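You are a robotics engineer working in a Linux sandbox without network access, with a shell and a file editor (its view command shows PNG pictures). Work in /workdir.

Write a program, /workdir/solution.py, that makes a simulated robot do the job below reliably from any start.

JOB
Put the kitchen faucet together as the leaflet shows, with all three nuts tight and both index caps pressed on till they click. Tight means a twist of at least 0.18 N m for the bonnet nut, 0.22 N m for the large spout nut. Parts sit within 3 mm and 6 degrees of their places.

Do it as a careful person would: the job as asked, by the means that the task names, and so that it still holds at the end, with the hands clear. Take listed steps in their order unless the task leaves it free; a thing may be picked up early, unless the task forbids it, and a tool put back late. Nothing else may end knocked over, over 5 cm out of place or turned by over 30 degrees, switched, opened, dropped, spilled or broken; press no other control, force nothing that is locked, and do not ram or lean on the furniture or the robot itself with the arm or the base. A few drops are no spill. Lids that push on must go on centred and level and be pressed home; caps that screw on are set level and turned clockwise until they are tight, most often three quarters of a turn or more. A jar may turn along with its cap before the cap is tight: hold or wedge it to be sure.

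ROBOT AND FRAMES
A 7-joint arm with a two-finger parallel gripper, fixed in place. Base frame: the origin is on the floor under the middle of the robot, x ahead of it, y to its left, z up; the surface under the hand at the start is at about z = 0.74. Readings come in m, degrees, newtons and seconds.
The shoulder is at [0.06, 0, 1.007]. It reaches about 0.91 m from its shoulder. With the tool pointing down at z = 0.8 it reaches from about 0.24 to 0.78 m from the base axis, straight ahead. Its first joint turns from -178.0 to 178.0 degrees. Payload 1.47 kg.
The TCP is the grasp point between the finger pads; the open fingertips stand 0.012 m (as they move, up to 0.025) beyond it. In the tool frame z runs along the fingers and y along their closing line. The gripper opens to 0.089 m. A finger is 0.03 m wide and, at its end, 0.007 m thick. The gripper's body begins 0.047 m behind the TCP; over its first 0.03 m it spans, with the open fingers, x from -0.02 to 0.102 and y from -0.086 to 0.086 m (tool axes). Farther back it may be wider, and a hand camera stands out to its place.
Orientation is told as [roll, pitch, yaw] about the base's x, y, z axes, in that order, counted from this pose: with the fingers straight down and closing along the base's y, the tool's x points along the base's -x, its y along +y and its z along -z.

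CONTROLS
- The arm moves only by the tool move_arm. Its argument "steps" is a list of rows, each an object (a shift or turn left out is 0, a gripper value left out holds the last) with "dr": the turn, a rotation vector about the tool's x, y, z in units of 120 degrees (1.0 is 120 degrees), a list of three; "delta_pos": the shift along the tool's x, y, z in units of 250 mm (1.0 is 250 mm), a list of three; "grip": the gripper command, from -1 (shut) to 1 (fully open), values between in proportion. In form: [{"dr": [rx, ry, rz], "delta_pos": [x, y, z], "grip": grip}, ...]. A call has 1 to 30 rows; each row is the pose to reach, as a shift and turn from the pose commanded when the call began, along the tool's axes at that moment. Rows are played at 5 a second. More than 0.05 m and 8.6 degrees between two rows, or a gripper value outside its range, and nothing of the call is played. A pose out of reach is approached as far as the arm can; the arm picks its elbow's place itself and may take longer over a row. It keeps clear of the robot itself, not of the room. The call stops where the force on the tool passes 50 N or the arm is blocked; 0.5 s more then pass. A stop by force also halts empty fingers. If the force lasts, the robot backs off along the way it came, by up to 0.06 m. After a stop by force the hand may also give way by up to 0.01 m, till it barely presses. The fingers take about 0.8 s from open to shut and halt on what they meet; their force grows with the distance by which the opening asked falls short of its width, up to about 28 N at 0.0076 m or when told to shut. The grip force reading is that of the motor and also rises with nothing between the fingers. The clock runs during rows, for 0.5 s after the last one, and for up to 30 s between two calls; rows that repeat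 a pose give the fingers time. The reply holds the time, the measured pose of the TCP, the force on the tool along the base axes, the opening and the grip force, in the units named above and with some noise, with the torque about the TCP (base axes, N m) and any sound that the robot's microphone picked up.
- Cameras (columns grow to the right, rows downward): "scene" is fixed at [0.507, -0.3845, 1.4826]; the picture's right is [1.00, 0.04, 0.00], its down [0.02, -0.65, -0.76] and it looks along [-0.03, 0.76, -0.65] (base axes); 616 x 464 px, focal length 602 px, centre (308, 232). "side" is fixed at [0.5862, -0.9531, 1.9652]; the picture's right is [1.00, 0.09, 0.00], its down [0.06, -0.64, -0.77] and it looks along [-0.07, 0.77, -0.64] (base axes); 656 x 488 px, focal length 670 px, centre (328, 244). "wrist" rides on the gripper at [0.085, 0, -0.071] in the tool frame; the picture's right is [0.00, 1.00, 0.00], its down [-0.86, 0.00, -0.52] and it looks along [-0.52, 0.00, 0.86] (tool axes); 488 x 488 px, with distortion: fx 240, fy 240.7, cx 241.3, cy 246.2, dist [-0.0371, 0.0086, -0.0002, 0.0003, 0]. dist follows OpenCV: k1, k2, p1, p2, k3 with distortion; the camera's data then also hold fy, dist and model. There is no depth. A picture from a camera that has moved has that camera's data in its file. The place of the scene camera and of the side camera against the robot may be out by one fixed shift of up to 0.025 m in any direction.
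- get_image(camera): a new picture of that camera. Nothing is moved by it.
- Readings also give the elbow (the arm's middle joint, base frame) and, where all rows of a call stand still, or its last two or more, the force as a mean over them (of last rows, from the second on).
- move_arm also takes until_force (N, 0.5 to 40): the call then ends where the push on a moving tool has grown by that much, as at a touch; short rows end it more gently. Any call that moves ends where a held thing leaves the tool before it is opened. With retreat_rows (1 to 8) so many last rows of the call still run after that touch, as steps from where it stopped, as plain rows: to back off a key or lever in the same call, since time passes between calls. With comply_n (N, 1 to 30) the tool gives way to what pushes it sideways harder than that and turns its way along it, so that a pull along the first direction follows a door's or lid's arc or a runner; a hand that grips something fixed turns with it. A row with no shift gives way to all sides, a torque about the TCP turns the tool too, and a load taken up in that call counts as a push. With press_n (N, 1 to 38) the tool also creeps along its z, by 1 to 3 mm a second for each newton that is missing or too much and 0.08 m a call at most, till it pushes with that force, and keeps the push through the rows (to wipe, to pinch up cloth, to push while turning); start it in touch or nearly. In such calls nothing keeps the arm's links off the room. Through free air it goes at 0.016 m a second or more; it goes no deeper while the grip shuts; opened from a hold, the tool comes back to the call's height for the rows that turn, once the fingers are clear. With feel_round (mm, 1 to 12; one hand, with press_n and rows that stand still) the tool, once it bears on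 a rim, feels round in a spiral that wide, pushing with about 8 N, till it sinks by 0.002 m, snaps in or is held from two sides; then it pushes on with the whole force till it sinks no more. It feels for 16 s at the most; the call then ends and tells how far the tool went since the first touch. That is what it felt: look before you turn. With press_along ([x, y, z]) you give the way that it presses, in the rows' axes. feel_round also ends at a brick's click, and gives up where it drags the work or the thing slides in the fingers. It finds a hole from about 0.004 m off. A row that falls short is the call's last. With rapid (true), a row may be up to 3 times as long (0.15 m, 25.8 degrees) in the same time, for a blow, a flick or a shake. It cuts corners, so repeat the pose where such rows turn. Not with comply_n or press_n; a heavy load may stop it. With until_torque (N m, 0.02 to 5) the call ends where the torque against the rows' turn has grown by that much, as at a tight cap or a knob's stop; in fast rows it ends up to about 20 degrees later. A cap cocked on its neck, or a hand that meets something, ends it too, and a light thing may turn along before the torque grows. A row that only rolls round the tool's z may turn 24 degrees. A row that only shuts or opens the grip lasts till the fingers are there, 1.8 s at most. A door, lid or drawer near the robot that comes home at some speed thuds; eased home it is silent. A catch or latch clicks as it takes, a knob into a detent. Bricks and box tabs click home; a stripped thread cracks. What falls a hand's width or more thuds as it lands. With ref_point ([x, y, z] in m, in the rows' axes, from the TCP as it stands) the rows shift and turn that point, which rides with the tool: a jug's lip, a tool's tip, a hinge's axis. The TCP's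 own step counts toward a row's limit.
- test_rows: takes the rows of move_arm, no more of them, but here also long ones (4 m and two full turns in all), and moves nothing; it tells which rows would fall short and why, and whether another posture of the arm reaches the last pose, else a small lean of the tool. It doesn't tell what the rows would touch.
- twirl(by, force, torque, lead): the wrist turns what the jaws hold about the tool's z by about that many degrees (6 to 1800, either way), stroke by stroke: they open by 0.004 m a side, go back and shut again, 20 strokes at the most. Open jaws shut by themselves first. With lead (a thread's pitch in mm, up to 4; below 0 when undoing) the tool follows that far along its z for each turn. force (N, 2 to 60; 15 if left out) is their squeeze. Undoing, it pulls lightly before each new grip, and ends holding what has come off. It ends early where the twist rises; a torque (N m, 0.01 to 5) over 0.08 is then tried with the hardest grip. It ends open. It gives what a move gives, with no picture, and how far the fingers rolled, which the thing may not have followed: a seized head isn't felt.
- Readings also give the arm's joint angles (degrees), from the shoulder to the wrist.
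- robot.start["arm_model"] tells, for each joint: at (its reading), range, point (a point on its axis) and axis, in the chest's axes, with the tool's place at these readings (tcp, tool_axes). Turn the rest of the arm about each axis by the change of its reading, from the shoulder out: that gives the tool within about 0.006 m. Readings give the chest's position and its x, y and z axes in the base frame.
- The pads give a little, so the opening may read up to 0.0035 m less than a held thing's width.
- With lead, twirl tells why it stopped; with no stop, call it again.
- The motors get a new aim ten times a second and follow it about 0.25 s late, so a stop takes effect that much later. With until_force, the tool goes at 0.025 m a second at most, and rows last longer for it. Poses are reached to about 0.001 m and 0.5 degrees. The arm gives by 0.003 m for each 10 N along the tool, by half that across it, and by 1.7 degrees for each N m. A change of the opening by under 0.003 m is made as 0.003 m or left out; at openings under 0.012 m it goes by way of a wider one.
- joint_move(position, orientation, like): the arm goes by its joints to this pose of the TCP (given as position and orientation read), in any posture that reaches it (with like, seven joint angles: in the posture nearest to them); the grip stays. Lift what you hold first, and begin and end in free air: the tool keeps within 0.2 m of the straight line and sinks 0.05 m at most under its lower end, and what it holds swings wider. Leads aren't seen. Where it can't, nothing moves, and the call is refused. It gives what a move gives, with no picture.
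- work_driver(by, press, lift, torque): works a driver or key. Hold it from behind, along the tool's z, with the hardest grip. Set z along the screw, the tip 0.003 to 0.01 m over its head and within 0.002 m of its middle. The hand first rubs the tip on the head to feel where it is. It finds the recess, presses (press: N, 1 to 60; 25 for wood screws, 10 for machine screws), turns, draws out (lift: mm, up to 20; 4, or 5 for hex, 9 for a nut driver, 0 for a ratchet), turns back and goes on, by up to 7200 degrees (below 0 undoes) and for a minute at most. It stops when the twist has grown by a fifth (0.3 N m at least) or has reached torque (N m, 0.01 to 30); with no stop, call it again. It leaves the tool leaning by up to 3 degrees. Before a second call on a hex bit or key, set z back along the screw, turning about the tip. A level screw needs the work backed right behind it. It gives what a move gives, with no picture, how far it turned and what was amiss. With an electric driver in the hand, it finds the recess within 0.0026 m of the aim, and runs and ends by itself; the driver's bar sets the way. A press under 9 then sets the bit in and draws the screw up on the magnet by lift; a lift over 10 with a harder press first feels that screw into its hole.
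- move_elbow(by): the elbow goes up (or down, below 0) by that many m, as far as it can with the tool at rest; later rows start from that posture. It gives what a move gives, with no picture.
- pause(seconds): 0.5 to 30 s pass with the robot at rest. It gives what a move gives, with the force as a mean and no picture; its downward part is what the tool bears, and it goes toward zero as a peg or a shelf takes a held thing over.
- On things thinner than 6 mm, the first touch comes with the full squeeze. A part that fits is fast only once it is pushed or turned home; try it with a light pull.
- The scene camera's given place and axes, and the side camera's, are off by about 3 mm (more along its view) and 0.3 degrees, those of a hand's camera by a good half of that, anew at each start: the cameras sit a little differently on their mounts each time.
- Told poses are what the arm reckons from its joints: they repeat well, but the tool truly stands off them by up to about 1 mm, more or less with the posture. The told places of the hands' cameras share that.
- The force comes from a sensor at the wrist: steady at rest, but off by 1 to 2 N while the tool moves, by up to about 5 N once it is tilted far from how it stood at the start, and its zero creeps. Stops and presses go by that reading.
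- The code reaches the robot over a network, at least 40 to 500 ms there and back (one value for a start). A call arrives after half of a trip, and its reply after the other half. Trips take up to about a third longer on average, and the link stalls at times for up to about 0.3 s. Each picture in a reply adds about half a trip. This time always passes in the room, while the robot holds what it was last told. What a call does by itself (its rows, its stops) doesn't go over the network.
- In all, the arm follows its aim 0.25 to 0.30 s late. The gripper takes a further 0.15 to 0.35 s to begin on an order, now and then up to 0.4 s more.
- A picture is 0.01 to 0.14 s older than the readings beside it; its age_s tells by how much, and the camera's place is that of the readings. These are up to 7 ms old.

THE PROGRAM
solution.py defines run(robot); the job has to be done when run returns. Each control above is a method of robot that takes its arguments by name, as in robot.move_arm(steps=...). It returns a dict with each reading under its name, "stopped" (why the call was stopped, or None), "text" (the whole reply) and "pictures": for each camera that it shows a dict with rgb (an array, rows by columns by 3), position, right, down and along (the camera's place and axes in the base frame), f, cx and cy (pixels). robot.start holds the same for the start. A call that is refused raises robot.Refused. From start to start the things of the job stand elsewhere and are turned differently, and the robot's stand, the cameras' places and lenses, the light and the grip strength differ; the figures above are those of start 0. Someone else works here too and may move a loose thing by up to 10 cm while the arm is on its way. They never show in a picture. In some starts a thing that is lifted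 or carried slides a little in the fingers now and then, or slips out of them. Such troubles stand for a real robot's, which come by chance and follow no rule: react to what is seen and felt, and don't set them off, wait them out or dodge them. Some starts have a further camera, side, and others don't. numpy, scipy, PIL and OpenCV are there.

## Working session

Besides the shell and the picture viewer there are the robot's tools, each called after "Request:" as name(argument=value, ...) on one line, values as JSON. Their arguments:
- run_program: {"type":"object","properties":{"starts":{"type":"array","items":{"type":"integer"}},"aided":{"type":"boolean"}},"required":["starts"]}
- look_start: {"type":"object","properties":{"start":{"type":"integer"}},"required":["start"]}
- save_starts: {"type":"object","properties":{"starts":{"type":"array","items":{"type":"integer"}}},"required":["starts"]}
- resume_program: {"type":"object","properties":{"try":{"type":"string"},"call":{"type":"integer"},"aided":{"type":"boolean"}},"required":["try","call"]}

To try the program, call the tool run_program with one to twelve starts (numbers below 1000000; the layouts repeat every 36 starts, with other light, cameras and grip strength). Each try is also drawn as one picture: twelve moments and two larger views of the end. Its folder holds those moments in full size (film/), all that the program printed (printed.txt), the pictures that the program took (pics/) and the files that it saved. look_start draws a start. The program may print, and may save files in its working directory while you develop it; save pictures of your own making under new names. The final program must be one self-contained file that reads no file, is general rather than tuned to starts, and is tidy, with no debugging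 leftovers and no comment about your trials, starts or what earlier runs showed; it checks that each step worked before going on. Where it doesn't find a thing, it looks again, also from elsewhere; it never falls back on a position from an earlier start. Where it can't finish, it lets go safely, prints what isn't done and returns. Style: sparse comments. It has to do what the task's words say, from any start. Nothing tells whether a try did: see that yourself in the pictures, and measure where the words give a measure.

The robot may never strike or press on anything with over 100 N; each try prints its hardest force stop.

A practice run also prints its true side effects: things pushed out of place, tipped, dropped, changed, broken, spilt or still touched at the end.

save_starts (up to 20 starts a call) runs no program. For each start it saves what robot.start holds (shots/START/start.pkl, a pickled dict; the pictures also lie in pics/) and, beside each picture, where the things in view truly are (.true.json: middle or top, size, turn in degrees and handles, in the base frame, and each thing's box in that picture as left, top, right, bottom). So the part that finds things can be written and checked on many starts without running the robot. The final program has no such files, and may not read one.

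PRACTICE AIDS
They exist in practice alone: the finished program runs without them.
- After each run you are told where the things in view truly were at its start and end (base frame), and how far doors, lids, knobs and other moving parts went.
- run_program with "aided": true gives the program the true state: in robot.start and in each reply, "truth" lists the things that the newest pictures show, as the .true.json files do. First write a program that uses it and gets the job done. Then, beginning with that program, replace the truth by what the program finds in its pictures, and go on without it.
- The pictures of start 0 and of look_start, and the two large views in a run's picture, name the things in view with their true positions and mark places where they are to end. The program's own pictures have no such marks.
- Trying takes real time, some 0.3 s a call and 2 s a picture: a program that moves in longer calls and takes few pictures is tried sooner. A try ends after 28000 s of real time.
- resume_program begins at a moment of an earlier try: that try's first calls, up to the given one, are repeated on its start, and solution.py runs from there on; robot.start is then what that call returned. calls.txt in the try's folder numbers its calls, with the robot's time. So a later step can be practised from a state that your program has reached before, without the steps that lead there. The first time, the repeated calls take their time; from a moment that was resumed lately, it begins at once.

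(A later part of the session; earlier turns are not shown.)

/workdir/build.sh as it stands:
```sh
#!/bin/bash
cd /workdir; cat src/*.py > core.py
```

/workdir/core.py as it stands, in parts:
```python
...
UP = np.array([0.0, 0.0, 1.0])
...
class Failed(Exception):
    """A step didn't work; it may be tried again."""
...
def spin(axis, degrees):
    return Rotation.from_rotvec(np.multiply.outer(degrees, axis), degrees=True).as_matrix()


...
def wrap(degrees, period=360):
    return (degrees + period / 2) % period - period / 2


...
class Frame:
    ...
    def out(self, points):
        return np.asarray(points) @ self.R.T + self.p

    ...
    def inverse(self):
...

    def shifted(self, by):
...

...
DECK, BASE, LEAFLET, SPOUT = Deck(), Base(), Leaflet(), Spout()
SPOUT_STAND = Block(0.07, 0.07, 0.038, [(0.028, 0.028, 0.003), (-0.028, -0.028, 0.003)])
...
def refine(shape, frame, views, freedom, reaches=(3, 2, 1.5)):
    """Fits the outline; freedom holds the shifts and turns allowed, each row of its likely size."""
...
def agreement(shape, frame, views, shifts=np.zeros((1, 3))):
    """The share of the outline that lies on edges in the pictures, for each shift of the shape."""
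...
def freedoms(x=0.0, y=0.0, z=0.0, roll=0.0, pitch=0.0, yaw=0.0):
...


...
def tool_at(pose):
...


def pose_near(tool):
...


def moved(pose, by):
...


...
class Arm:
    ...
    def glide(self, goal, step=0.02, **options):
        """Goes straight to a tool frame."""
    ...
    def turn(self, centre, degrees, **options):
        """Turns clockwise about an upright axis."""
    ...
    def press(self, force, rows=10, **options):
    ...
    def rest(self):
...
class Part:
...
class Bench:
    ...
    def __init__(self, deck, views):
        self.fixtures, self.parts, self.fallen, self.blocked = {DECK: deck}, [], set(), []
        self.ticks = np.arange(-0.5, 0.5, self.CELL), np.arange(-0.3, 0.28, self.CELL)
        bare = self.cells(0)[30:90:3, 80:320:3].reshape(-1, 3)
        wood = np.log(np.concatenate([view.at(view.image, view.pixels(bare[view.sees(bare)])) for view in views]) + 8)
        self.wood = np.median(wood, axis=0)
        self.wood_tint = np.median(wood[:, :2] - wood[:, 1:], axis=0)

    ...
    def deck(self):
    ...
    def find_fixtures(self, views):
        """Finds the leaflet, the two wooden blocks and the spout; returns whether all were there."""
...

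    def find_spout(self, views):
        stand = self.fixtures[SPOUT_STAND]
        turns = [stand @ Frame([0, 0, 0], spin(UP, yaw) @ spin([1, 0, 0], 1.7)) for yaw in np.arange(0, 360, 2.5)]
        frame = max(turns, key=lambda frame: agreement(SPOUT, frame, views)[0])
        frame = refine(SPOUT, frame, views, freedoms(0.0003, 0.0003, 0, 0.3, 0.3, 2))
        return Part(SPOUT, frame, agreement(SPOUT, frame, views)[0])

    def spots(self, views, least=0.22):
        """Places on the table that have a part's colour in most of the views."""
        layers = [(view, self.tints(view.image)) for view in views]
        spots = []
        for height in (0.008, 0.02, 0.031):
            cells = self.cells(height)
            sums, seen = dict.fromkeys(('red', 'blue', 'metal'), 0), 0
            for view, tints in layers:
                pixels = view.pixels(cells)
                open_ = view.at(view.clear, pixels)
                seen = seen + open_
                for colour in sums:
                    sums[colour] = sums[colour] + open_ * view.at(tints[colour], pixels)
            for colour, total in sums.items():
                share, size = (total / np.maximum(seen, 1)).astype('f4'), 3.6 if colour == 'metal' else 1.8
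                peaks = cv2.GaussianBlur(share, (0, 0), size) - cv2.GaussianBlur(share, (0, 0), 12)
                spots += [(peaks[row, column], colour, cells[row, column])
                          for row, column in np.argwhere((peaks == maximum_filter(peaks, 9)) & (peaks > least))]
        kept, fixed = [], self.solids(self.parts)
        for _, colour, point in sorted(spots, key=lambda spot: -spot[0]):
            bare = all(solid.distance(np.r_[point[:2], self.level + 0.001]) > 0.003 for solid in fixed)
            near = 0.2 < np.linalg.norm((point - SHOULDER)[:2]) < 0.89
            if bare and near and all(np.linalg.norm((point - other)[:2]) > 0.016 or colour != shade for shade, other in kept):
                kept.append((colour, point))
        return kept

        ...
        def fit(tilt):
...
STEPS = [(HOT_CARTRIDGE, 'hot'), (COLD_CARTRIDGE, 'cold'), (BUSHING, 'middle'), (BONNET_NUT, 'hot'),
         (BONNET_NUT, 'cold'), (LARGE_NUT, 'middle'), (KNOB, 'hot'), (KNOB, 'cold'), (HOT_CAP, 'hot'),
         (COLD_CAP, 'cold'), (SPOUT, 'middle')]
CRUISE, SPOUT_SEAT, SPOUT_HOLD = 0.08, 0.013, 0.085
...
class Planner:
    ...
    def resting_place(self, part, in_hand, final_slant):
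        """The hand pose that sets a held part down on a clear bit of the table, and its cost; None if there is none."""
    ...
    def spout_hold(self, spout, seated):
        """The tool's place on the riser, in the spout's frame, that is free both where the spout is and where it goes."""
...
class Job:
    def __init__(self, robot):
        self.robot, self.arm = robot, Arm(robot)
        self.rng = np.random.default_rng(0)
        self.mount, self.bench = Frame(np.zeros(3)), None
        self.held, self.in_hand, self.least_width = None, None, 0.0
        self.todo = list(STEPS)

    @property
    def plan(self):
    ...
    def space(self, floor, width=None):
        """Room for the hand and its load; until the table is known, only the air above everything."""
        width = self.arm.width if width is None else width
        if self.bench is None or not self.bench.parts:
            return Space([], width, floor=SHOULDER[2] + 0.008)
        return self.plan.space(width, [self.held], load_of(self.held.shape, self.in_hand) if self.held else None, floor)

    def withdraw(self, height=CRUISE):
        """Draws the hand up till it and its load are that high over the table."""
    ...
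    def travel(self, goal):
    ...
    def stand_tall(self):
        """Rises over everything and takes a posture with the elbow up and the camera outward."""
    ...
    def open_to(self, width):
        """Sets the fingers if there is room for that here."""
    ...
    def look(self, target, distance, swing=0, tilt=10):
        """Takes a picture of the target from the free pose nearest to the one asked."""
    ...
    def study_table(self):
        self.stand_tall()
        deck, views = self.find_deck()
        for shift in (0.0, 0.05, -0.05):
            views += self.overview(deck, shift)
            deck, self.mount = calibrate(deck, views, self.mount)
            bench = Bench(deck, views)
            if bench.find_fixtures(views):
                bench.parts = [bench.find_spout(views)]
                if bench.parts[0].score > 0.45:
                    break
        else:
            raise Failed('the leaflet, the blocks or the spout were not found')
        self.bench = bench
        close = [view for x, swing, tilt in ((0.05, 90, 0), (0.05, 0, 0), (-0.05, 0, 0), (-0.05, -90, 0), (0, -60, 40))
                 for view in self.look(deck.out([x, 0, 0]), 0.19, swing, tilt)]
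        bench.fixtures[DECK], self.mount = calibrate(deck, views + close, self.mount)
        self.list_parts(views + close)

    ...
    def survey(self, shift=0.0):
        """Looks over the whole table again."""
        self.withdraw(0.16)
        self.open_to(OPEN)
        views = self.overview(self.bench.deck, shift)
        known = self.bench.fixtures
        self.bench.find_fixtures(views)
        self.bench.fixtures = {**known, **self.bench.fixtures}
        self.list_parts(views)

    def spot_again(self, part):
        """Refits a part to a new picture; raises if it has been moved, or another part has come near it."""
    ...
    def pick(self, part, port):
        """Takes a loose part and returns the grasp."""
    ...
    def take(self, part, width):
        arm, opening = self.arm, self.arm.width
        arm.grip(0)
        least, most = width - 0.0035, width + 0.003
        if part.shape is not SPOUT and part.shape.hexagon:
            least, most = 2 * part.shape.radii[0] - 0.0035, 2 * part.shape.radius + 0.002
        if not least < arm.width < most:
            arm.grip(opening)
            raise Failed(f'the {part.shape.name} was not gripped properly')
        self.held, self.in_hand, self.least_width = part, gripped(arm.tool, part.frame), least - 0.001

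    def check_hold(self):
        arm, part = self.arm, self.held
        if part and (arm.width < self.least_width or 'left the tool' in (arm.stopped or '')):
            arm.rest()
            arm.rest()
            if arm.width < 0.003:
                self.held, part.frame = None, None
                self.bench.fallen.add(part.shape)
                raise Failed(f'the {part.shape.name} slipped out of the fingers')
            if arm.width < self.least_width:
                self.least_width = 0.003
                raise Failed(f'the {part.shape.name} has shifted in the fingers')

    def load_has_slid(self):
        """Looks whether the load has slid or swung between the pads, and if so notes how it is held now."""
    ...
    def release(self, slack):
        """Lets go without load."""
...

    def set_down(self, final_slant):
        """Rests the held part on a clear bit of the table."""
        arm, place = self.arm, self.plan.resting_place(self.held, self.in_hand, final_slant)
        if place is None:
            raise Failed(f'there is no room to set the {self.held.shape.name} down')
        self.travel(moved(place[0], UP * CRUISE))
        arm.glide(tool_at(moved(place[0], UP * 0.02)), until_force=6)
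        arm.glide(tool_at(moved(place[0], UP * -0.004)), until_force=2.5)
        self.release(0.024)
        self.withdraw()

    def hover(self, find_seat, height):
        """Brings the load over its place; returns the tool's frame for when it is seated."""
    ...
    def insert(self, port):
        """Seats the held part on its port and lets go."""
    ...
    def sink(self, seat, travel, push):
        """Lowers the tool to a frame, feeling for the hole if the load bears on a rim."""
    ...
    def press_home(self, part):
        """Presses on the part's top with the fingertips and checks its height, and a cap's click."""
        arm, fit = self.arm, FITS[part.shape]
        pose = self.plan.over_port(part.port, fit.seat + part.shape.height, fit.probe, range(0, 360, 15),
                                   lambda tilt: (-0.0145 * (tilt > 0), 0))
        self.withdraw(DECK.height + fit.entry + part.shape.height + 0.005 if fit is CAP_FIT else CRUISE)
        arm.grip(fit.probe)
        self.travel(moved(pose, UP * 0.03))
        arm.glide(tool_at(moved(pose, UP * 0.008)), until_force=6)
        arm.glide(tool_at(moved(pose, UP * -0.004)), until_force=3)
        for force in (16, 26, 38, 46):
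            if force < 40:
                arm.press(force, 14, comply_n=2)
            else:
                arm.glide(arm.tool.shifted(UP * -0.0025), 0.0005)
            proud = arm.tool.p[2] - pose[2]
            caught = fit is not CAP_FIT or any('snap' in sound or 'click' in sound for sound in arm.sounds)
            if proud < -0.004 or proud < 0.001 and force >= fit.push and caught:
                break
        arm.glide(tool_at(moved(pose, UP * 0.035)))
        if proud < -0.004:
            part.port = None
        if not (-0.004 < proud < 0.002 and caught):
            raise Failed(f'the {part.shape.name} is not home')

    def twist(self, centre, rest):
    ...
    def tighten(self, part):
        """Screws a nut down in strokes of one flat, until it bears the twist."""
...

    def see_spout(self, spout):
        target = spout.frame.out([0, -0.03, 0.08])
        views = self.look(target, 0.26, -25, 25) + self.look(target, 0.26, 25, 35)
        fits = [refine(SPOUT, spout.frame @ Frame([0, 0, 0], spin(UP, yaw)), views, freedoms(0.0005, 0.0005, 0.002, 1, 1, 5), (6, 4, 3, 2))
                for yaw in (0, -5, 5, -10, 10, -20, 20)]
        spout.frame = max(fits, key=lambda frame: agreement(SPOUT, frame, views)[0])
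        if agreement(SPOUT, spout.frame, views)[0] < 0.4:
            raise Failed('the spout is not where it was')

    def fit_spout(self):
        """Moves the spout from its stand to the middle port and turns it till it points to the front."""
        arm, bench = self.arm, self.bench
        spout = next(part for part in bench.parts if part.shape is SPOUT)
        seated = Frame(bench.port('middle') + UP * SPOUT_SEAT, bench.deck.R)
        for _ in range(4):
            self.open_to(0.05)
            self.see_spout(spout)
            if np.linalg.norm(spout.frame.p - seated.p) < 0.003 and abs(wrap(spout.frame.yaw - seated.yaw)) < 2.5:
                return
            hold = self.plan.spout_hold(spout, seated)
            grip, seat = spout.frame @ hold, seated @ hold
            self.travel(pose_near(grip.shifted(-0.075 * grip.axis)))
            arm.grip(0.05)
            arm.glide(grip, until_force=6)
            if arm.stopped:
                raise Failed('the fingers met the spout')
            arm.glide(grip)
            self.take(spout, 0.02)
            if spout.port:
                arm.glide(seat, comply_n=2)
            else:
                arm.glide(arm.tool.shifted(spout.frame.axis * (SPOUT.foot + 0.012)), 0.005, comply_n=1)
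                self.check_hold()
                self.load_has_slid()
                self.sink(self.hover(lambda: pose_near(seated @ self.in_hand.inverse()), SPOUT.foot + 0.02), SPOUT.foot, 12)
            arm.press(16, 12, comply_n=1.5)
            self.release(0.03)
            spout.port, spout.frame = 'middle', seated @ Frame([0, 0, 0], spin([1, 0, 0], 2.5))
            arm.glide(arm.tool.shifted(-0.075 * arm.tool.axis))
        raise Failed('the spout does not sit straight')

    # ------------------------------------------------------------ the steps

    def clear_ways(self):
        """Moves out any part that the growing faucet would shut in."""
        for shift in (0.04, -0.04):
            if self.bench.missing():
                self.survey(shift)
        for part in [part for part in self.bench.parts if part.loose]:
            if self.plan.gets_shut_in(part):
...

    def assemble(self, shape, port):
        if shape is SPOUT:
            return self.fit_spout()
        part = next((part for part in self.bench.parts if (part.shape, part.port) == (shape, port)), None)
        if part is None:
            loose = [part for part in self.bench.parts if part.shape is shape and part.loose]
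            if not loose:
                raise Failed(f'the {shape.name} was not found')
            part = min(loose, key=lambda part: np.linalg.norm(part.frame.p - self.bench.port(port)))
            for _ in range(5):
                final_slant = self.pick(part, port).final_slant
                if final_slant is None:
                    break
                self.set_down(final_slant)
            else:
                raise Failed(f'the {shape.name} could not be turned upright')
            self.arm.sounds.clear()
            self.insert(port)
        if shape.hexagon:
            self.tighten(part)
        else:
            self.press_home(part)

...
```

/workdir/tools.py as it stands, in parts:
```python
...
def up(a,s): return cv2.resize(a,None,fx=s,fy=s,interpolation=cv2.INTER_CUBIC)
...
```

```bash
cd /workdir && cat src/g_plan.py; cat trace_dev.py; cat solution.py
```

```text
# ---------------------------------------------------------------- choosing grasps

class Fit:
    """How a part is held and where it goes.

    hold and lowest: heights over its lower end of the gripped spot and of the lowest the fingers may come;
    entry and seat: heights of its lower end over the port's top; probe: the opening for pressing on its top.
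    """

    def __init__(self, width, hold, lowest, entry, seat, push, probe=None):
        self.width, self.hold, self.lowest = width, hold, lowest
        self.entry, self.seat, self.push, self.probe = entry, seat, push, probe


CARTRIDGE_FIT = Fit(0.008, hold=0.055, lowest=0.038, entry=0.0, seat=-0.024, push=26, probe=0.0)
CAP_FIT = Fit(0.019, hold=0.008, lowest=0.002, entry=0.050, seat=0.040, push=8, probe=0.0)
FITS = {HOT_CARTRIDGE: CARTRIDGE_FIT, COLD_CARTRIDGE: CARTRIDGE_FIT, HOT_CAP: CAP_FIT, COLD_CAP: CAP_FIT,
        BUSHING: Fit(0.0335, hold=0.0275, lowest=0.0232, entry=0.0, seat=-0.022, push=16, probe=0.019),
        BONNET_NUT: Fit(0.037, hold=0.012, lowest=0.0025, entry=0.050, seat=-0.004, push=8),
        LARGE_NUT: Fit(0.045, hold=0.011, lowest=0.0025, entry=0.010, seat=-0.004, push=8),
        KNOB: Fit(0.046, hold=0.012, lowest=0.0025, entry=0.050, seat=0.015, push=10, probe=0.02)}
STEPS = [(HOT_CARTRIDGE, 'hot'), (COLD_CARTRIDGE, 'cold'), (BUSHING, 'middle'), (BONNET_NUT, 'hot'),
         (BONNET_NUT, 'cold'), (LARGE_NUT, 'middle'), (KNOB, 'hot'), (KNOB, 'cold'), (HOT_CAP, 'hot'),
         (COLD_CAP, 'cold'), (SPOUT, 'middle')]
CRUISE, SPOUT_SEAT, SPOUT_HOLD = 0.08, 0.013, 0.085


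@functools.lru_cache(None)
def pad_spot(*limits, aside=0.0):
    """The best spot on the pad (across, from the tip) for a point; each limit is a tilt and the room under the point."""
    across, depth = np.meshgrid(np.arange(-0.012, 0.0121, 0.0005), np.arange(0.0025, 0.0161, 0.0005))
    worth = np.minimum(depth, 0.015 - np.abs(across)) + 0.1 * (depth - np.abs(across))
    worth[across * aside < aside ** 2 - 1e-9] = -1
    for tilt, room in limits:
        sin, cos = np.sin(np.radians(tilt)), np.cos(np.radians(tilt))
        worth[0.015 * abs(sin) + across * sin + depth * cos > room + 1e-6] = -1
    best = worth.argmax()
    return (across.flat[best], depth.flat[best]) if worth.flat[best] > 0 else None


def holding(point, azimuth, tilt, width, spot):
    """The hand pose that has the point at that spot between the pads."""
    return pose_of(point - hand_axes(azimuth, tilt) @ [spot[0], 0, tip_reach(width) - spot[1]], azimuth, tilt)


def slant(axis, azimuth):
    """The tilt of a hand at that azimuth whose fingers point down along the axis."""
    return np.degrees(np.arctan2(-axis @ spin(UP, azimuth)[:, 0], axis[2]))


def upright_tilt(in_hand):
    """The tilt of the hand at which a held part stands upright."""
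    return np.degrees(np.arctan2(in_hand.axis[0], -in_hand.axis[2]))


def strain(poses):
    """The cost of a wrist that is swung far round or an arm that is nearly straight."""
    poses = np.atleast_2d(poses)
    swing = np.abs(poses[:, 3] - heading(poses[:, :3] - SHOULDER))
    return swing / 200 + np.maximum(swing - 130, 0) / 60 + np.maximum(elbow_and_wrist(poses)[2] - 0.632, 0) * 60


def gripped(tool, frame):
    """A part's frame in the hand, once the fingers have centred it and laid its axis along the pads."""
    seen = tool.inverse() @ frame
    level = Rotation.align_vectors([unit(seen.axis * [1, 0, 1])], [seen.axis])[0].as_matrix()
    return Frame(seen.p * [1, 0, 1], level @ seen.R)


def load_of(shape, in_hand):
    balls = shape.balls()
    return np.c_[in_hand.out(balls[:, :3]), balls[:, 3]]


def squeeze(gap):
    """The cost of a narrow gap."""
    return np.interp(gap, (-0.003, 0.001, 0.002, 0.004, 0.007, 0.012), (14, 5, 2.7, 1.3, 0.45, 0))


def way_out(space, pose, rise):
    """The clearer way up from a pose, straight or back along the fingers: its gap and its end."""
    fingers, rise = tool_at(pose).axis, max(rise, 0.02)
    back = fingers * [1, 1, 0] / max(-fingers[2], 0.4)
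    ends = [moved(pose, (UP - back * share) * rise) for share in (0, 0.4, 1)]
    gaps = [min(space.least(pose, end), space.clearance(end)[0] - 0.002) - 0.0005 * k for k, end in enumerate(ends)]
    return max(gaps), ends[int(np.argmax(gaps))]


class Grasp:
    """final_slant is None if the part can go straight to its port, else the slant to set it down at."""

    def __init__(self, pose, above, opening, closed, gap, cost, final_slant=None):
        self.pose, self.above, self.opening, self.closed = pose, above, opening, closed
        self.gap, self.cost, self.final_slant = gap, cost, final_slant


class Planner:
    def __init__(self, bench):
        self.bench = bench

    def space(self, width, without=(), load=None, floor=0.0):
        """Free space with a floor at some height over the table."""
        column = Solid(Frame(SHOULDER - 0.15 * UP), 0.1, 0.2)
        return Space(self.bench.solids(without) + [column], width, load, self.bench.level + floor)

    def space_at(self, port, width, without=()):
        """Free space without the port itself and what sits on it."""
        space = self.space(width, [part for part in self.bench.parts if part.port == port] + list(without))
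        space.solids = [solid for solid in space.solids if solid.distance(self.bench.port(port)) > 0.003]
        return space

    def port_pose(self, part, in_hand, port):
        """The hand pose that seats a held part upright on a port, and its cost; None if there is none."""
        fit, tilt = FITS[part.shape], upright_tilt(in_hand)
        middle = self.bench.port(port) + UP * (fit.seat + part.shape.height / 2)
        poses = np.array([pose_of(middle - hand_axes(azimuth, tilt) @ in_hand.p, azimuth, tilt)
                          for azimuth in heading(middle - SHOULDER) + np.arange(-130, 131, 10)])
        space = self.space_at(port, fit.width + 0.02, [part])
        gaps = np.min([space.clearance(moved(poses, UP * lift)) for lift in (0, fit.entry - fit.seat + 0.015, 0.075)], axis=0)
        costs = np.where(gaps > 0.005, strain(poses) + np.maximum(0.02 - gaps, 0) * 50, np.inf)
        return (poses[costs.argmin()], costs.min()) if np.isfinite(costs.min()) else None

    def resting_place(self, part, in_hand, final_slant):
        """The hand pose that sets a held part down on a clear bit of the table, and its cost; None if there is none."""
        bench, tilt = self.bench, wrap(upright_tilt(in_hand) + final_slant)
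        ends = [bench.deck.into(frame.p)[0] for frame in bench.fixtures.values()]
        spots = bench.deck.out([(x, y, -DECK.height) for x in np.arange(min(ends), max(ends), 0.025) for y in (-0.11, -0.135, -0.16)])
        space = self.space(FITS[part.shape].width + 0.024, [part])
        room = np.min([solid.distance(spots) for solid in space.solids], axis=0)
        costs = 3 - np.minimum(room, 0.08) * 30 + np.abs(np.linalg.norm((spots - SHOULDER)[:, :2], axis=1) - 0.5) * 2
        R = hand_axes(0, tilt) @ in_hand.R
        poses, totals = [], []
        for k, swing in itertools.product(np.argsort(costs)[:8], range(-120, 121, 20)):
            azimuth = heading(spots[k] - SHOULDER) + swing
            poses.append(pose_of(spots[k] + UP * part.shape.drop(R) - hand_axes(azimuth, tilt) @ in_hand.p, azimuth, tilt))
            foot = abs(wrap(swing + heading(-R[:, 2])))
            totals.append(costs[k] + abs(swing) / 300 + bool(final_slant) * abs(foot - 70) / 40)
        poses = np.array(poses)
        gaps = np.minimum(space.clearance(poses), space.clearance(moved(poses, UP * CRUISE)))
        totals = np.where(gaps > 0.012, totals, np.inf)
        return (poses[totals.argmin()], totals.min()) if np.isfinite(totals.min()) else None

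    def options(self, part, final_slant, fine):
        """Hand poses on a part that let it be put down at the final slant, with the hand's tilt then and a cost."""
        shape, frame, fit = part.shape, part.frame, FITS[part.shape]
        point = frame.out(UP * (fit.hold - shape.height / 2))
        if part.lying:
            azimuths = [(heading(frame.axis) + a + skew, abs(skew) / 15) for a in (0, 180) for skew in ((0, -8, 8) if fine else (0,))]
        elif shape.hexagon:
            azimuths = [(frame.yaw + a + skew, abs(skew) / 25) for a in range(30, 390, 60) for skew in (range(-20, 21, 5) if fine else (0,))]
        else:
            azimuths = [(self.bench.deck.yaw + a, 0) for a in range(0, 360, (10, 4, 2)[fine])]
        tilts = {-58, -50, -42, -34, -25, -15, 0, 10, 20, 30, 38, 45, 53, 61}.union(((), range(-10, 55, 5), range(-10, 55, 2))[fine])
        asides = (0.0, 0.005, -0.005, 0.01, -0.01) if fine else (0.0,)
        floor = frame.p[2] - shape.drop(frame.R)
        rest = shape.drop(spin([0, 1, 0], final_slant)) + (fit.hold - shape.height / 2) * np.cos(np.radians(final_slant))
        found = []
        for (azimuth, cost), tilt, aside in itertools.product(azimuths, tilts, asides):
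            own = round(wrap(tilt - slant(frame.axis, azimuth)))
            final = wrap(own + final_slant)
            limits = [(tilt, round(point[2] - floor - 0.0025, 4)), (final, rest - 0.0025)]
            if final_slant == 0 or fit is CARTRIDGE_FIT:
                limits.append((own, fit.hold - fit.lowest))
            spot = pad_spot(*limits, aside=aside) if abs(final) <= 62 else None
            if spot and (aside == 0 or spot != pad_spot(*limits)):
                cost += (abs(tilt) + abs(final)) / 60 + 0.5 * (tilt < 0) + 60 * abs(aside)
                pose = holding(point, azimuth, tilt, part.width, spot)
                found.append((pose, final, cost))
                if fine and shape is not BUSHING and not part.lying:
                    found.append((moved(pose, UP * 0.003), final, cost + 0.4))
        return found

    def openings(self, part, options, fine):
        """The free options, each with its cost, gap, hand pose, tilt at the end and opening, the best first.

        Off centre, one finger first slides the part away from whatever crowds it.
        """
        poses, finals, costs = (np.array(column) for column in zip(*options))
        costs, found = costs + strain(poses), []
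        shoves = (0.008, -0.008, 0.016, -0.016, 0.023, -0.023) if fine and (part.lying or part.shape.height < 0.03) else ()
        ways = [(0.024, 0, 0), (0.011, 0, 0.3)] + [(0.011, aside, 0.9) for aside in shoves]
        for slack, aside, risk in ways + [(0.006, aside, risk + 0.8) for _, aside, risk in ways[1:] if fine]:
            opening = min(part.width + slack + 2 * abs(aside), OPEN)
            trials = poses.copy()
            trials[:, :3] += hand_axes(poses[:, 3], poses[:, 4])[:, :, 1] * np.sign(aside) * (opening - part.width - slack) / 2
            gaps = np.minimum(*(self.space(width, [part]).clearance(trials, 0.5) for width in (opening, part.width)))
            for pose in self.bench.blocked:
                gaps -= 0.004 * (np.abs(trials - pose) < [0.006, 0.006, 0.006, 5, 5]).all(1)
            found += [(costs[k] + risk, gaps[k], trials[k], finals[k], opening) for k in np.flatnonzero(gaps > -0.003)]
            best = np.argsort(costs - 400 * gaps)[:900]
            poses, finals, costs = poses[best], finals[best], costs[best]
        return sorted(found, key=lambda row: row[0] + squeeze(row[1]))[:400]

    def best_grasp(self, part, final_slant, place, fine):
        """The best free grasp for which place(in_hand) finds a pose."""
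        options, places, best = self.options(part, final_slant, fine), {}, None
        for cost, gap, pose, final, opening in self.openings(part, options, fine) if options else ():
            if best and cost + squeeze(gap) + min(found[1] for found in places.values() if found) >= best.cost:
                break
            in_hand = gripped(tool_at(pose), part.frame)
            if final not in places:
                places[final] = place(in_hand)
            if places[final] is None:
                continue
            space = self.space(opening, [part])
            lowest = min(space.lowest(pose), part.frame.p[2] - part.shape.drop(part.frame.R))
            way, above = way_out(space, pose, self.bench.level + CRUISE - lowest)
            carried = self.space(part.width, [part], load_of(part.shape, in_hand), floor=-1)
            if way > -0.003 and carried.least(pose, above) > min(carried.clearance(pose)[0], way, 0.004) - 0.002:
                gap = min(gap, way + 0.002)
                if best is None or cost + squeeze(gap) + places[final][1] < best.cost:
                    best = Grasp(pose, above, opening, part.width, gap, cost + squeeze(gap) + places[final][1])
        return best

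    def grasp(self, part, port):
        """A grasp that takes the part to its port, or else sets it down better; None if there is none."""
        ways = [(None, lambda in_hand: self.port_pose(part, in_hand, port))] if port else []
        ways += [(final_slant, functools.partial(self.resting_place, part, final_slant=final_slant))
                 for final_slant in (0, part.shape.side_lean, -part.shape.side_lean)
                 if final_slant == 0 or part.way != UPRIGHT]
        best = None
        for final_slant, place in ways:
            grasp = None
            for fine, needed in enumerate((1, 0.007, 0.001)):
                if grasp is None or grasp.gap < needed:
                    grasp = self.best_grasp(part, final_slant or 0, place, fine) or grasp
            if grasp and (best is None or grasp.gap > best.gap + 0.0015):
                best, best.final_slant = grasp, final_slant
            if best and best.gap > 0.003:
                break
        return best

    def gets_shut_in(self, part):
        """Whether the steps before a part's own will leave it much harder to grip than it is now."""
        turn = max(k for k, (shape, _) in enumerate(STEPS) if shape is part.shape)
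        later = [shape for shape, _ in STEPS[turn:]]
        future = copy.copy(self.bench)
        future.parts = [other for other in future.parts if other.shape in later]
        future.parts += [self.seated(shape, port) for shape, port in STEPS[:turn]]
        then = Planner(future).grasp(part, STEPS[turn][1])
        if then and then.gap > 0.004:
            return False
        now = self.grasp(part, None)
        return bool(now) and (then is None or now.gap > then.gap + 0.002)

    def seated(self, shape, port, yaw=0.0):
        part = Part(shape, Frame(self.bench.port(port) + UP * (FITS[shape].seat + shape.height / 2), spin(UP, yaw)))
        part.port = port
        return part

    def over_port(self, port, height, width, azimuths, spot, sweep=0):
        """The most upright hand pose on a port's axis that can also turn clockwise by the sweep."""
        point, space, best = self.bench.port(port) + UP * height, self.space_at(port, width), (np.inf, None)
        for tilt, azimuth in itertools.product((0, 8, 15, 22, 30, 40), azimuths):
            poses = np.array([holding(point, azimuth - turn, tilt, width, spot(tilt)) for turn in range(0, sweep + 1, 15)])
            cost = tilt / 10 + 2 * strain(poses).max()
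            if cost < best[0]:
                gap = space.clearance(np.r_[poses, moved(poses, UP * 0.06)]).min()
                if gap > 0.004 and cost + squeeze(gap) < best[0]:
                    best = cost + squeeze(gap), poses[0]
        if best[1] is None:
            raise Failed(f'the {port} port is out of reach')
        return best[1]

    def spout_hold(self, spout, seated):
        """The tool's place on the riser, in the spout's frame, that is free both where the spout is and where it goes."""
        others, itself, best = self.space(0.05, [spout]), Space(SPOUT.solids(spout.frame), 0.05), (np.inf, None)
        for tilt, azimuth in itertools.product(range(35, 81, 5), range(0, 360, 10)):
            axes = hand_axes(azimuth, tilt)
            hold = Frame(UP * SPOUT_HOLD - axes[:, 2] * (tip_reach(0.02) - 0.017), axes)
            poses = [pose_near(frame @ hold) for frame in (spout.frame, seated)]
            backs = [moved(pose, -0.075 * tool_at(pose).axis) for pose in poses]
            stations = np.array(poses + backs + [moved(pose, UP * 0.06) for pose in poses])
            gap = others.clearance(stations).min()
            if gap > 0.004:
                gap = min(gap, itself.least(poses[0], backs[0]))
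                cost = abs(tilt - 60) / 40 + squeeze(gap) + strain(stations).max()
                if gap > 0.004 and cost < best[0]:
                    best = cost, hold
        if best[1] is None:
            raise Failed('the spout cannot be gripped')
        return best[1]
# development wrapper: traces the job and stores its pictures
import sys,pickle,time,traceback; sys.path.insert(0,'/workdir')
import core
from core import *
np.set_printoptions(suppress=True,linewidth=200,precision=4)
NAMES={'hot cartridge':HOT_CARTRIDGE,'cold cartridge':COLD_CARTRIDGE,'spout bushing':BUSHING,'bonnet nut':BONNET_NUT,'large spout nut':LARGE_NUT,'faucet knob':KNOB,'hot index cap':HOT_CAP,'cold index cap':COLD_CAP}
class Spy:
    def __init__(s,r): s.r=r; s.start=r.start; s.Refused=r.Refused; s.n=0; s.t=0; s.truth=r.start.get('truth'); s.log=open('log.txt','w'); s.job=None; s.drop=None; s.w=.089
    def __getattr__(s,name):
        f=getattr(s.r,name)
        def g(**k):
            if name=='move_arm' and s.drop is not None and s.job.held and 'press_n' not in k and 'grip' not in k['steps'][0]:
                rows=k['steps']
                if s.drop<len(rows):
                    rows=[dict(r) for r in rows+rows[-1:]*8]; i=s.drop; s.drop=None
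                    rows[i]['grip']=min(2*(s.w+.008)/.089-1,1); rows[i+3]['grip']=-1; k['steps']=rows[:min(i+7,30)] if i+3<30 else rows[i-5:i+7]
                    print('DROP',s.job.held.shape.name,'#%d'%s.n,file=s.log,flush=True)
                    o=f(**k); s.n+=1; o=s.r.pause(seconds=.5); o['stopped']='the held thing left the tool'; f2=lambda **k:o
                else: s.drop-=len(rows); f2=f
            else: f2=f
            o=f2(**k); s.n+=1; s.w=o.get('width',s.w)
            if o.get('truth'): s.truth=o['truth']
            if 'time' in o: s.t=o['time']
            if 'position' in o:
                print(s.n,name,len(k.get('steps',[])),{a:b for a,b in k.items() if a not in('steps','press_along','like','position','orientation')},'t%.1f'%s.t,np.array(o['position']),np.array(o['orientation']),'F',np.array(o['force']),'T',np.array(o['ft_torque']),'w',o['width'],o['stopped'],[l for l in o['text'].splitlines() if l.startswith(('heard','felt','out of','fell'))],file=s.log,flush=True)
            else: print(s.n,name,k,file=s.log,flush=True)
            return o
        return g
def make(robot,Base=Job):
    spy=Spy(robot); shots=[]; stack=[]
    class J(Base):
        def view(s):
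            pic=s.arm.picture(); v=View(pic,s.arm.tool,s.arm.width); v.correct(s.mount)
            shots.append(dict(pic=pic,p=s.arm.tool.p,R=s.arm.tool.R,w=s.arm.width,tag='/'.join(stack),truth=spy.truth,n=spy.n,mount=(s.mount.p,s.mount.R),
                held=s.held and s.held.shape.name,in_hand=s.held and (s.in_hand.p,s.in_hand.R),deck=s.bench and (s.bench.deck.p,s.bench.deck.R)))
            return v
        def load_has_slid(s):
            stack.append('look_at_load'); old=s.in_hand; r=Base.load_has_slid(s); stack.pop()
            if r: print('SLID',s.held.shape.name,'#%d'%spy.n,((s.in_hand.p-old.p)*1e3).round(1),round(upright_tilt(s.in_hand)-upright_tilt(old),1))
            return r
    def wrapm(name):
        f=getattr(J,name)
        def g(s,*a,**k):
            d=[x.shape.name if isinstance(x,Part) else getattr(x,'name',x) for x in a if isinstance(x,(Part,str,Turned,Spout))]
            stack.append(name); print('  '*len(stack)+'>',name,*d,'#%d t%.0f'%(spy.n,spy.t),file=spy.log,flush=True)
            try: return f(s,*a,**k)
            except Failed as e:
                if not hasattr(e,'said'): e.said=1; print('  '*len(stack)+'!',name,e,file=spy.log,flush=True); e.args=('%s [#%d %s]'%(e,spy.n,name),)
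                raise
            finally: stack.pop()
        setattr(J,name,g)
    for n,f in vars(Base).items():
        if callable(f) and not isinstance(f,staticmethod) and n in TRACED: wrapm(n)
    job=J(spy); spy.job=job; return job,spy,shots
TRACED='still_there see_spout pull_tight study_table survey pick insert sink press_home tighten set_down fit_spout recover assemble spot_again release find_deck clear_ways right_spout final_check look_at_load'.split()
def go(robot,main=lambda job:job.run()):
    job,spy,shots=make(robot); t=time.process_time()
    try: main(job)
    except Failed as e: print('Stopped:',e,[(s.name,p) for s,p in job.todo][:2])
    except Exception: traceback.print_exc(file=sys.stdout)
    print('calls',spy.n,'time',round(spy.t),'cpu',round(time.process_time()-t),'pics',len(shots))
    pickle.dump(shots,open('shots.pkl','wb'))

def drops(job):
    """drop every part somewhere on its way, then photograph the result"""
    spy=job.robot; rng=np.random.default_rng(int(abs(spy.start['pictures']['scene']['position'][0])*1e6)); job.study_table(); B=job.bench
    for shape,port in STEPS[:-1]:
        L=[p for p in B.parts if p.shape is shape and p.loose and p.frame]
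        if not L: continue
        part=L[0]
        try:
            g=job.plan.grasp(part,port)
            if not g or g.gap<.005: B.parts.remove(part); continue
            n=np.linalg.norm((part.frame.p-B.port(port))[:2])/.02
            spy.drop=int(rng.uniform(1,8+n)); job.pick(part,port); f=FITS[shape]
            seat=job.plan.port_pose(part,job.in_hand,port)[0]; job.travel(moved(seat,UP*(f.entry-f.seat+.015)))
            spy.drop=0; job.arm.glide(job.arm.tool); job.check_hold()
        except Failed as e:
            if 'slipped' not in str(e): print('skip',e)
            else: print('dropped',shape.name,'at',(B.deck.into(job.arm.tool.p)*1e3).round())
        spy.drop=None; B.parts.remove(part); job.withdraw(.14)
    job.open_to(OPEN); spy.mark='drops'
    job.overview(B.deck)
    for x,sw,t in((-.08,0,10),(.08,0,10),(-.06,-80,20),(.06,80,20),(0,0,45)): job.look(B.deck.out([x,0,-.03]),.24,sw,t)
    T=[t for t in spy.truth if t['name'] in NAMES]
    for t in T:
        print(t['name'],(B.deck.into(t['centre'])*1e3+[0,0,78]).round(),t['tilt'])
        if t['centre'][2]>.7 and (t['tilt']>45 or rng.uniform()<.5) and 'cart' not in t['name']: job.look(np.array(t['centre']),.17,rng.uniform(-60,60),10)

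def nuts(job):
    """place and release the large nut many times"""
    rng=np.random.default_rng(1); job.study_table(); B=job.bench; arm=job.arm
    job.assemble(BUSHING,'middle')
    part=[p for p in B.parts if p.shape is LARGE_NUT][0]; f=FITS[LARGE_NUT]; travel=f.entry-f.seat
    job.pick(part,'middle'); seat=job.hover(lambda:job.plan.port_pose(part,job.in_hand,'middle')[0],travel+.015); out=[]
    for k in range(30):
        off=np.r_[rng.normal(0,.0005,2),0]
        job.sink(seat.shifted(off),travel,f.push); z0=arm.tool.p[2]-seat.p[2]
        if k%2: arm.press(8,8,comply_n=1.5)
        if arm.force[2]>3: arm.press(1,8,comply_n=1)
        p=arm.tool.p; F=arm.force; arm.grip(arm.width+.016); d=(arm.tool.p-p)*1e3
        print('AB'[k%2],'z %.1f %.1f'%(z0*1e3,(p[2]-seat.p[2])*1e3),'F',F,'d',d.round(1),arm.stopped or '')
        arm.glide(seat); arm.glide(seat); arm.grip(0); c=B.port('middle')
        for j in range(4):
            arm.turn(c,-20)
            arm.glide(arm.tool.shifted(UP*(travel+.01)),until_force=8)
            if not arm.stopped: break
        else: print('cannot lift',arm.force); arm.grip(.06); break
        if j: print('   needed',j+1)
        arm.glide(seat.shifted(UP*(travel+.015)))
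import sys; sys.path.insert(0,'/workdir')
import trace_dev
def run(robot): trace_dev.go(robot,trace_dev.nuts)
```

View /workdir/start0/pics/000_scene.png

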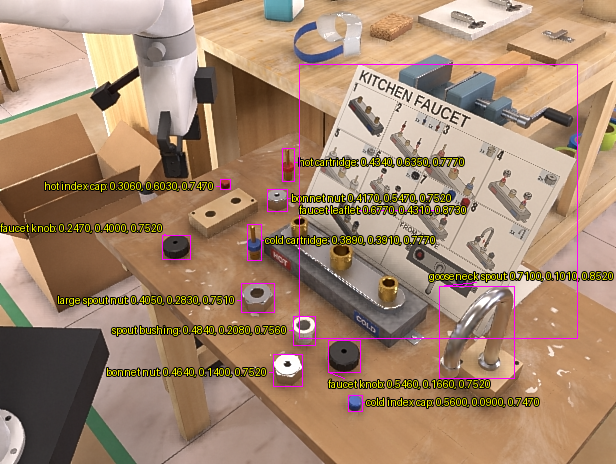

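```bash
cd /workdir && ls; ls runs | tail -40; ls tmp | head -50; cat replay.py | head -60
```

```text
__pycache__
build.sh
core.py
ctx.sh
d1.py
dev.py
e2e.py
g_job_old.py
ins.py
lib0.py
m1.py
m2.py
pics
pr.sh
replay.py
runs
shots
show.py
slide.py
solution.py
src
start0
t1.py
t10.py
t11.py
t12.py
t13.py
t14.py
t15.py
t16.py
t17.py
t18.py
t19.py
t2.py
t20.py
t21.py
t22.py
t23.py
t24.py
t25.py
t26.py
t27.py
t28.py
t29.py
t3.py
t30.py
t31.py
t32.py
t33.py
t34.py
t35.py
t36.py
t37.py
t38.py
t39.py
t4.py
t40.py
t41.py
t42.py
t43.py
t44.py
t45.py
t46.py
t47.py
t48.py
t49.py
t5.py
t50.py
t51.py
t52.py
t6.py
t7.py
t8.py
t9.py
tmp
tools.py
tq.py
trace_dev.py
vis0.py
018_start70
018_start71
019_start39
019_start41
019_start42
019_start43
019_start45
019_start46
019_start48
019_start49
019_start50
019_start51
019_start52
019_start70
020_start17
020_start19
020_start20
020_start21
020_start22
020_start23
020_start24
020_start25
020_start26
020_start27
020_start28
020_start77
021_start36
021_start38
021_start39
021_start42
021_start46
021_start48
021_start50
021_start57
021_start61
021_start65
022_start21
022_start39
023_start21
023_start39
a.png
a38.png
a48.png
b.png
b77.pkl
c.png
close.pkl
drops.pkl
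first.pkl
knob.pkl
o1
o1.txt
o2
o2.txt
# rebuild the bench from a run's pictures
from dev import *
def bench_of(d,first=(0,30),parts=True):
    S=pickle.load(open('runs/'+d+'/shots.pkl','rb')); c=[c for c in S if c.get('deck')][-1]; deck=Frame(*c['deck']); m=Frame(*c['mount']); del S
    V=shots('runs/'+d,keep=lambda c:'study_table' in c['tag'])
    for v in V: v.correct(m)
    B=Bench(deck,V[:8]); B.find_fixtures(V[:8]); B.parts=[B.find_spout(V[:8])]
    if parts: B.parts+=B.find_parts(V,[s for s,_ in STEPS[:-1]])
    return B,V
def view_of(c):
    v=View(c['pic'],Frame(c['p'],c['R']),c['w']); v.correct(Frame(*c['mount'])); v.rgb=c['pic']['rgb']; v.c=c; v.n=c['n']; return v
def dropped(st):
    F,sp,wood,tint,S=pickle.load(open('tmp/drops.pkl','rb'))[st]; V=[view_of(c) for c in S]
    B=Bench(F[0],V[:7]); B.fixtures=dict(zip((DECK,LEAFLET,RACK,SPOUT_STAND),F)); B.parts=[Part(SPOUT,sp)]; B.fallen={s for s,_ in STEPS}
    T={}
    for v in V:
        for t in v.c['truth']:
            if t['name'] in NAMES and t['centre'][2]>.7: T[t['name'],tuple(np.round(t['centre'],2))]=t
    return B,V,list(T.values())
```

```bash
cd /workdir && cp -r src tmp/src_bak_1 && python - <<'E'
import re
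p='src/h_job.py'; s=open(p).read()

s=s.replace('''    def set_down(self, final_slant):
        """Rests the held part on a clear bit of the table."""
        arm, place = self.arm, self.plan.resting_place(self.held, self.in_hand, final_slant)
        if place is None:
            raise Failed(f'there is no room to set the {self.held.shape.name} down')
''','''    def set_down(self, final_slant):
        """Rests the held part on a clear bit of the table, at the slant asked if the hand can do that."""
        arm, shape = self.arm, self.held.shape
        slants = final_slant, 0, shape.side_lean, -shape.side_lean
        place = next(filter(None, (self.plan.resting_place(self.held, self.in_hand, each) for each in slants)), None)
        if place is None:
            raise Failed(f'there is no room to set the {shape.name} down')
''')

s=s.replace('''            if proud < -0.004 or proud < 0.001 and force >= fit.push and caught:
                break
        arm.glide(tool_at(moved(pose, UP * 0.035)))
        if proud < -0.004:
            part.port = None
        if not (-0.004 < proud < 0.002 and caught):
            raise Failed(f'the {part.shape.name} is not home')
''','''            if proud < -0.003 or proud < 0.001 and force >= fit.push and caught:
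                break
        arm.glide(tool_at(moved(pose, UP * 0.035)))
        if proud < -0.003:
            self.lose(part, 'is not on its port')
        if proud > 0.002 or not caught:
            raise Failed(f'the {part.shape.name} is not home')
''')
s=s.replace('''                arm.grip(opening)
                part.port = None
                raise Failed(f'the {part.shape.name} is not on its port')
''','''                arm.grip(opening)
                self.lose(part, 'is not on its port')
''')
s=s.replace('''    def check_hold(self):
''','''    def lose(self, part, how):
        """Notes that a part may now lie anywhere, any way up."""
        self.held, part.frame, part.port = None, None, None
        self.bench.fallen.add(part.shape)
        raise Failed(f'the {part.shape.name} {how}')

    def check_hold(self):
''')
s=s.replace('''                self.held, part.frame = None, None
                self.bench.fallen.add(part.shape)
                raise Failed(f'the {part.shape.name} slipped out of the fingers')
''','''                self.lose(part, 'slipped out of the fingers')
''')

a=s.index('    def see_spout'); b=s.index('    # ------------------------------------------------------------ the steps')
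s=s[:a]+'''    def see_spout(self, spout):
        self.open_to(0.05)
        target = spout.frame.out([0, -0.03, 0.08])
        views = self.look(target, 0.26, -50, 45) + self.look(target, 0.26, 50, 45)
        fits = [refine(SPOUT, spout.frame @ Frame([0, 0, 0], spin(UP, yaw)), views, freedoms(0.0005, 0.0005, 0.002, 1, 1, 5), (6, 4, 3, 2))
                for yaw in (0, -5, 5, -10, 10, -20, 20)]
        spout.frame = max(fits, key=lambda frame: agreement(SPOUT, frame, views)[0])
        if agreement(SPOUT, spout.frame, views)[0] < 0.36:
            self.lose(spout, 'is not where it was')

    def take_spout(self, spout, seated):
        arm, grip = self.arm, spout.frame @ self.plan.spout_hold(spout, seated)
        self.travel(pose_near(grip.shifted(-0.075 * grip.axis)))
        arm.grip(0.05)
        arm.glide(grip, until_force=6)
        if arm.stopped:
            raise Failed('the fingers met the spout')
        arm.glide(grip)
        self.take(spout, 0.02)

    def leave_spout(self, seat, port):
        """Pushes the held spout down into a hole and lets go; it then sags toward its nozzle."""
        arm, spout = self.arm, self.held
        if spout.port:
            arm.glide(seat @ self.in_hand.inverse(), comply_n=2)
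        else:
            self.sink(self.hover(lambda: pose_near(seat @ self.in_hand.inverse()), SPOUT.foot + 0.02), SPOUT.foot, 12)
        arm.press(16, 12, comply_n=1.5)
        self.release(0.03)
        spout.port, spout.frame = port, seat @ Frame([0, 0, 0], spin([1, 0, 0], 2.5))
        arm.glide(arm.tool.shifted(-0.075 * arm.tool.axis))

    def fit_spout(self):
        """Moves the spout from its stand to the middle port and turns it till it points to the front."""
        spout, seated = self.bench.spout, Frame(self.bench.port('middle') + UP * SPOUT_SEAT, self.bench.deck.R)
        if spout.frame is None:
            raise Failed('the spout was not found')
        for _ in range(4):
            self.see_spout(spout)
            if np.linalg.norm((spout.frame.p - seated.p) / [3, 3, 5]) < 0.001 and abs(wrap(spout.frame.yaw - seated.yaw)) < 2.5:
                return
            self.take_spout(spout, seated)
            if not spout.port:
                self.arm.glide(self.arm.tool.shifted(spout.frame.axis * (SPOUT.foot + 0.012)), 0.005, comply_n=1)
                self.check_hold()
                self.load_has_slid()
            self.leave_spout(seated, 'middle')
        raise Failed('the spout does not sit straight')

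'''+s[b:]

a=s.index('    def assemble')
s=s[:a]+'''    def fetch(self, shape, port):
        """Brings a part onto its port, turning it upright on the way if need be."""
        bench = self.bench
        loose = [part for part in bench.parts if part.shape is shape and part.loose]
        if not loose:
            if shape in bench.fallen and self.misses % 3 == 2:
                # It may have dropped right onto its port; the next step feels for it there.
                bench.parts.append(self.plan.seated(shape, port))
                return bench.parts[-1]
            raise Failed(f'the {shape.name} was not found')
        part = min(loose, key=lambda part: np.linalg.norm(part.frame.p - bench.port(port)))
        for _ in range(5):
            final_slant = self.pick(part, port).final_slant
            if final_slant is None:
                self.arm.sounds.clear()
                self.insert(port)
                return part
            self.set_down(final_slant)
        raise Failed(f'the {shape.name} could not be turned upright')

    def assemble(self, shape, port):
        if shape is SPOUT:
            return self.fit_spout()
        part = next((part for part in self.bench.parts if (part.shape, part.port) == (shape, port)), None) or self.fetch(shape, port)
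        if shape.hexagon:
            self.tighten(part)
        else:
            self.press_home(part)

    def free_hand(self):
        """Puts the spout back in its stand, and anything else on the table."""
        self.arm.rest()
        if self.held and self.held.shape is SPOUT:
            self.leave_spout(Frame(self.bench.fixtures[SPOUT_STAND].p, spin(UP, self.held.frame.yaw)), None)
        elif self.held:
            self.set_down(0)

    def recover(self):
        """Frees the hand and looks at everything anew."""
        if self.bench:
            self.free_hand()
            self.withdraw(0.16)
            if self.misses > 1 or self.arm.joints[5] < 0:
                self.stand_tall()
            self.survey(0.04 * (self.misses % 3 - 1))

    def persist(self, action, tries):
        """Does the action, recovering between tries; returns whether it worked."""
        for self.misses in range(tries):
            try:
                if self.misses:
                    self.recover()
                action()
                return True
            except Exception as trouble:
                print(f'Trouble: {trouble}.')
        return False

    def leave(self):
        """Ends with the hand empty and clear; a load that can't be put away is lowered till it rests."""
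        for step in (self.free_hand, self.lower_load, lambda: self.bench and self.withdraw(0.16), self.stand_tall):
            self.persist(step, 1)

    def lower_load(self):
        if self.held:
            self.arm.glide(self.arm.tool.shifted(UP * (self.bench.level - self.arm.tool.p[2])), until_force=3)
            self.release(0.024)

    def run(self):
        if self.persist(self.study_table, 3):
            self.persist(self.clear_ways, 4)
            while self.todo and self.persist(lambda: self.assemble(*self.todo[0]), 9):
                self.todo.pop(0)
        self.leave()
        if self.todo:
            print('Not done: ' + ', '.join(f'{shape.name} ({port})' for shape, port in self.todo))


def run(robot):
    Job(robot).run()
'''
s=s.replace('''        self.todo = list(STEPS)
''','''        self.todo, self.misses = list(STEPS), 0
''')
s=s.replace('''            if bench.find_fixtures(views):
                bench.parts = [bench.find_spout(views)]
                if bench.parts[0].score > 0.45:
                    break
''','''            if bench.find_fixtures(views) and bench.find_spout(views):
                break
''')
s=s.replace('''        if self.bench is None or not self.bench.parts:
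''','''        if self.bench is None:
''')
s=s.replace('''        self.bench.fixtures = {**known, **self.bench.fixtures}
''','''        self.bench.fixtures = {**known, **self.bench.fixtures}
        if self.bench.spout.frame is None:
            self.bench.find_spout(views)
''')
open(p,'w').write(s)

p='src/f_bench.py'; s=open(p).read()
s=s.replace('''        self.fixtures, self.parts, self.fallen, self.blocked = {DECK: deck}, [], set(), []
''','''        self.spout = Part(SPOUT, None)
        self.fixtures, self.parts, self.fallen, self.blocked = {DECK: deck}, [self.spout], set(), []
''')
a=s.index('    def find_spout'); b=s.index('    def spots')
s=s[:a]+'''    def find_spout(self, views):
        """Looks for the spout in its stand and, if it got away, in the middle port; returns whether it was found."""
        holes = [(self.fixtures[SPOUT_STAND].p, None)] + [(self.port('middle') + UP * SPOUT_SEAT, 'middle')] * (SPOUT in self.fallen)
        turns = [(Frame(hole, spin(UP, yaw) @ spin([1, 0, 0], 1.7)), port) for hole, port in holes for yaw in np.arange(0, 360, 2.5)]
        frame, port = max(turns, key=lambda turn: agreement(SPOUT, turn[0], views)[0])
        frame = refine(SPOUT, frame, views, freedoms(0.0003, 0.0003, 0, 0.3, 0.3, 2))
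        if agreement(SPOUT, frame, views)[0] > 0.45:
            self.spout.frame, self.spout.port = frame, port
        return self.spout.frame is not None

'''+s[b:]
open(p,'w').write(s)
E
./build.sh && python -c "import core" && grep -n "find_spout\|find_parts" *.py | grep -v "^core.py" | head -30; cat dev.py | head -70
```

```text
g_job_old.py:141:                spout = self.bench.find_spout(views)
g_job_old.py:157:        bench.parts += bench.find_parts(views, shapes)
replay.py:7:    B=Bench(deck,V[:8]); B.find_fixtures(V[:8]); B.parts=[B.find_spout(V[:8])]
replay.py:8:    if parts: B.parts+=B.find_parts(V,[s for s,_ in STEPS[:-1]])
t23.py:5:deck=Frame(*V[-1].c['deck']); W=[v for v in V if v.n<19]; B=Bench(deck,W); B.find_fixtures(W); sp=B.find_spout(W); print(sp.frame.p,sp.frame.yaw,sp.frame.axis,sp.score)
t26.py:6:    W=[v for v in V if v.n<19]; V=[v for v in V if v.n>=19]; deck=Frame(*V[0].c['deck']); B=Bench(deck,W); B.find_fixtures(W); B.parts=[B.find_spout(W)]
t30.py:5:B=Bench(deck,W); B.find_fixtures(W); B.parts=[B.find_spout(W)]
t30.py:6:for p in B.find_parts(A,[s for s,_ in STEPS[:-1]]): print(p.shape.name,p.frame.p,p.way,round(p.score,2),deck.into(p.frame.p)[:2])
t46.py:14:    found=B.find_parts(V[:7],[s for s,_ in STEPS[:-1]]); B.parts+=found; print('==',st,len(V),'%.0fs'%(time.time()-t0))
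t6.py:6:    sp=B.find_spout(S); B.parts.append(sp); t2=time.time()
t6.py:8:    n=len(B.spots(S)); P=B.find_parts(S,ALL); out=[]
t7.py:5:    B=Bench(deck,S); B.find_fixtures(S); B.parts.append(B.find_spout(S))
import sys; sys.path.insert(0,'/workdir')
from core import *
def true_deck(T):
    S=[t for t in T if 'goose' in t['name']][0]; R=spin(UP,S['yaw'])
    return Frame(np.r_[(R@[-0.279,0.04,0]+S['centre'])[:2],.74],R)
import pickle,glob,time
from tools import save,grid as tile,up
np.set_printoptions(suppress=True,linewidth=200,precision=4)
def load(d):
    D=pickle.load(open(d+'/data.pkl','rb')); V=[]
    for c in D['views']:
        v=View(c,Frame(c['p'],c['R']),c['w']); v.tag=c['tag']; v.rgb=c['rgb']; V.append(v)
    return Frame(*D['deck']).shifted([0,0,.078]),D['truth'],V
def draw(v,items,centre=None,half=50,s=3):
    im=up(v.rgb,s).copy()
    for sh,fr in items:
        for u in v.edges(sh,fr)[1]: cv2.circle(im,tuple(np.rint((u+.5)*s-.5).astype(int).tolist()),1,(0,255,0),-1)
    if centre is None: return im
    u=((v.pixels(centre))*s).astype(int).clip(0,488*s); h=half*s
    return np.pad(im,((h,h),(h,h),(0,0)))[u[1]:u[1]+2*h,u[0]:u[0]+2*h]
def loadc(d):
    _,T,V=load(d); p,R,mp,mR=pickle.load(open(d+'/cal.pkl','rb'))
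    for v in V: v.correct(Frame(mp,mR))
    return Frame(p,R),T,V
NAMES={'hot cartridge':HOT_CARTRIDGE,'cold cartridge':COLD_CARTRIDGE,'spout bushing':BUSHING,'bonnet nut':BONNET_NUT,'large spout nut':LARGE_NUT,'faucet knob':KNOB,'hot index cap':HOT_CAP,'cold index cap':COLD_CAP}
def true_parts(T):
    return [(NAMES[t['name']],Frame(t['centre'],spin(UP,t['yaw'])),t) for t in T if t['name'] in NAMES]
def shots(d,keep=lambda c:True):
    V=[]
    for c in pickle.load(open(d+'/shots.pkl','rb')):
        if not keep(c): continue
        v=View(c['pic'],Frame(c['p'],c['R']),c['w']); v.correct(Frame(*c['mount'])); v.rgb=c['pic']['rgb']; v.c=c; v.tag=c['tag']; v.n=c['n']; v.tool=Frame(c['p'],c['R']); V.append(v)
    return V
def label(im,t):
    im=im.copy(); cv2.putText(im,t,(3,14),0,.45,(0,0,0),3); cv2.putText(im,t,(3,14),0,.45,(255,255,0),1); return im
```

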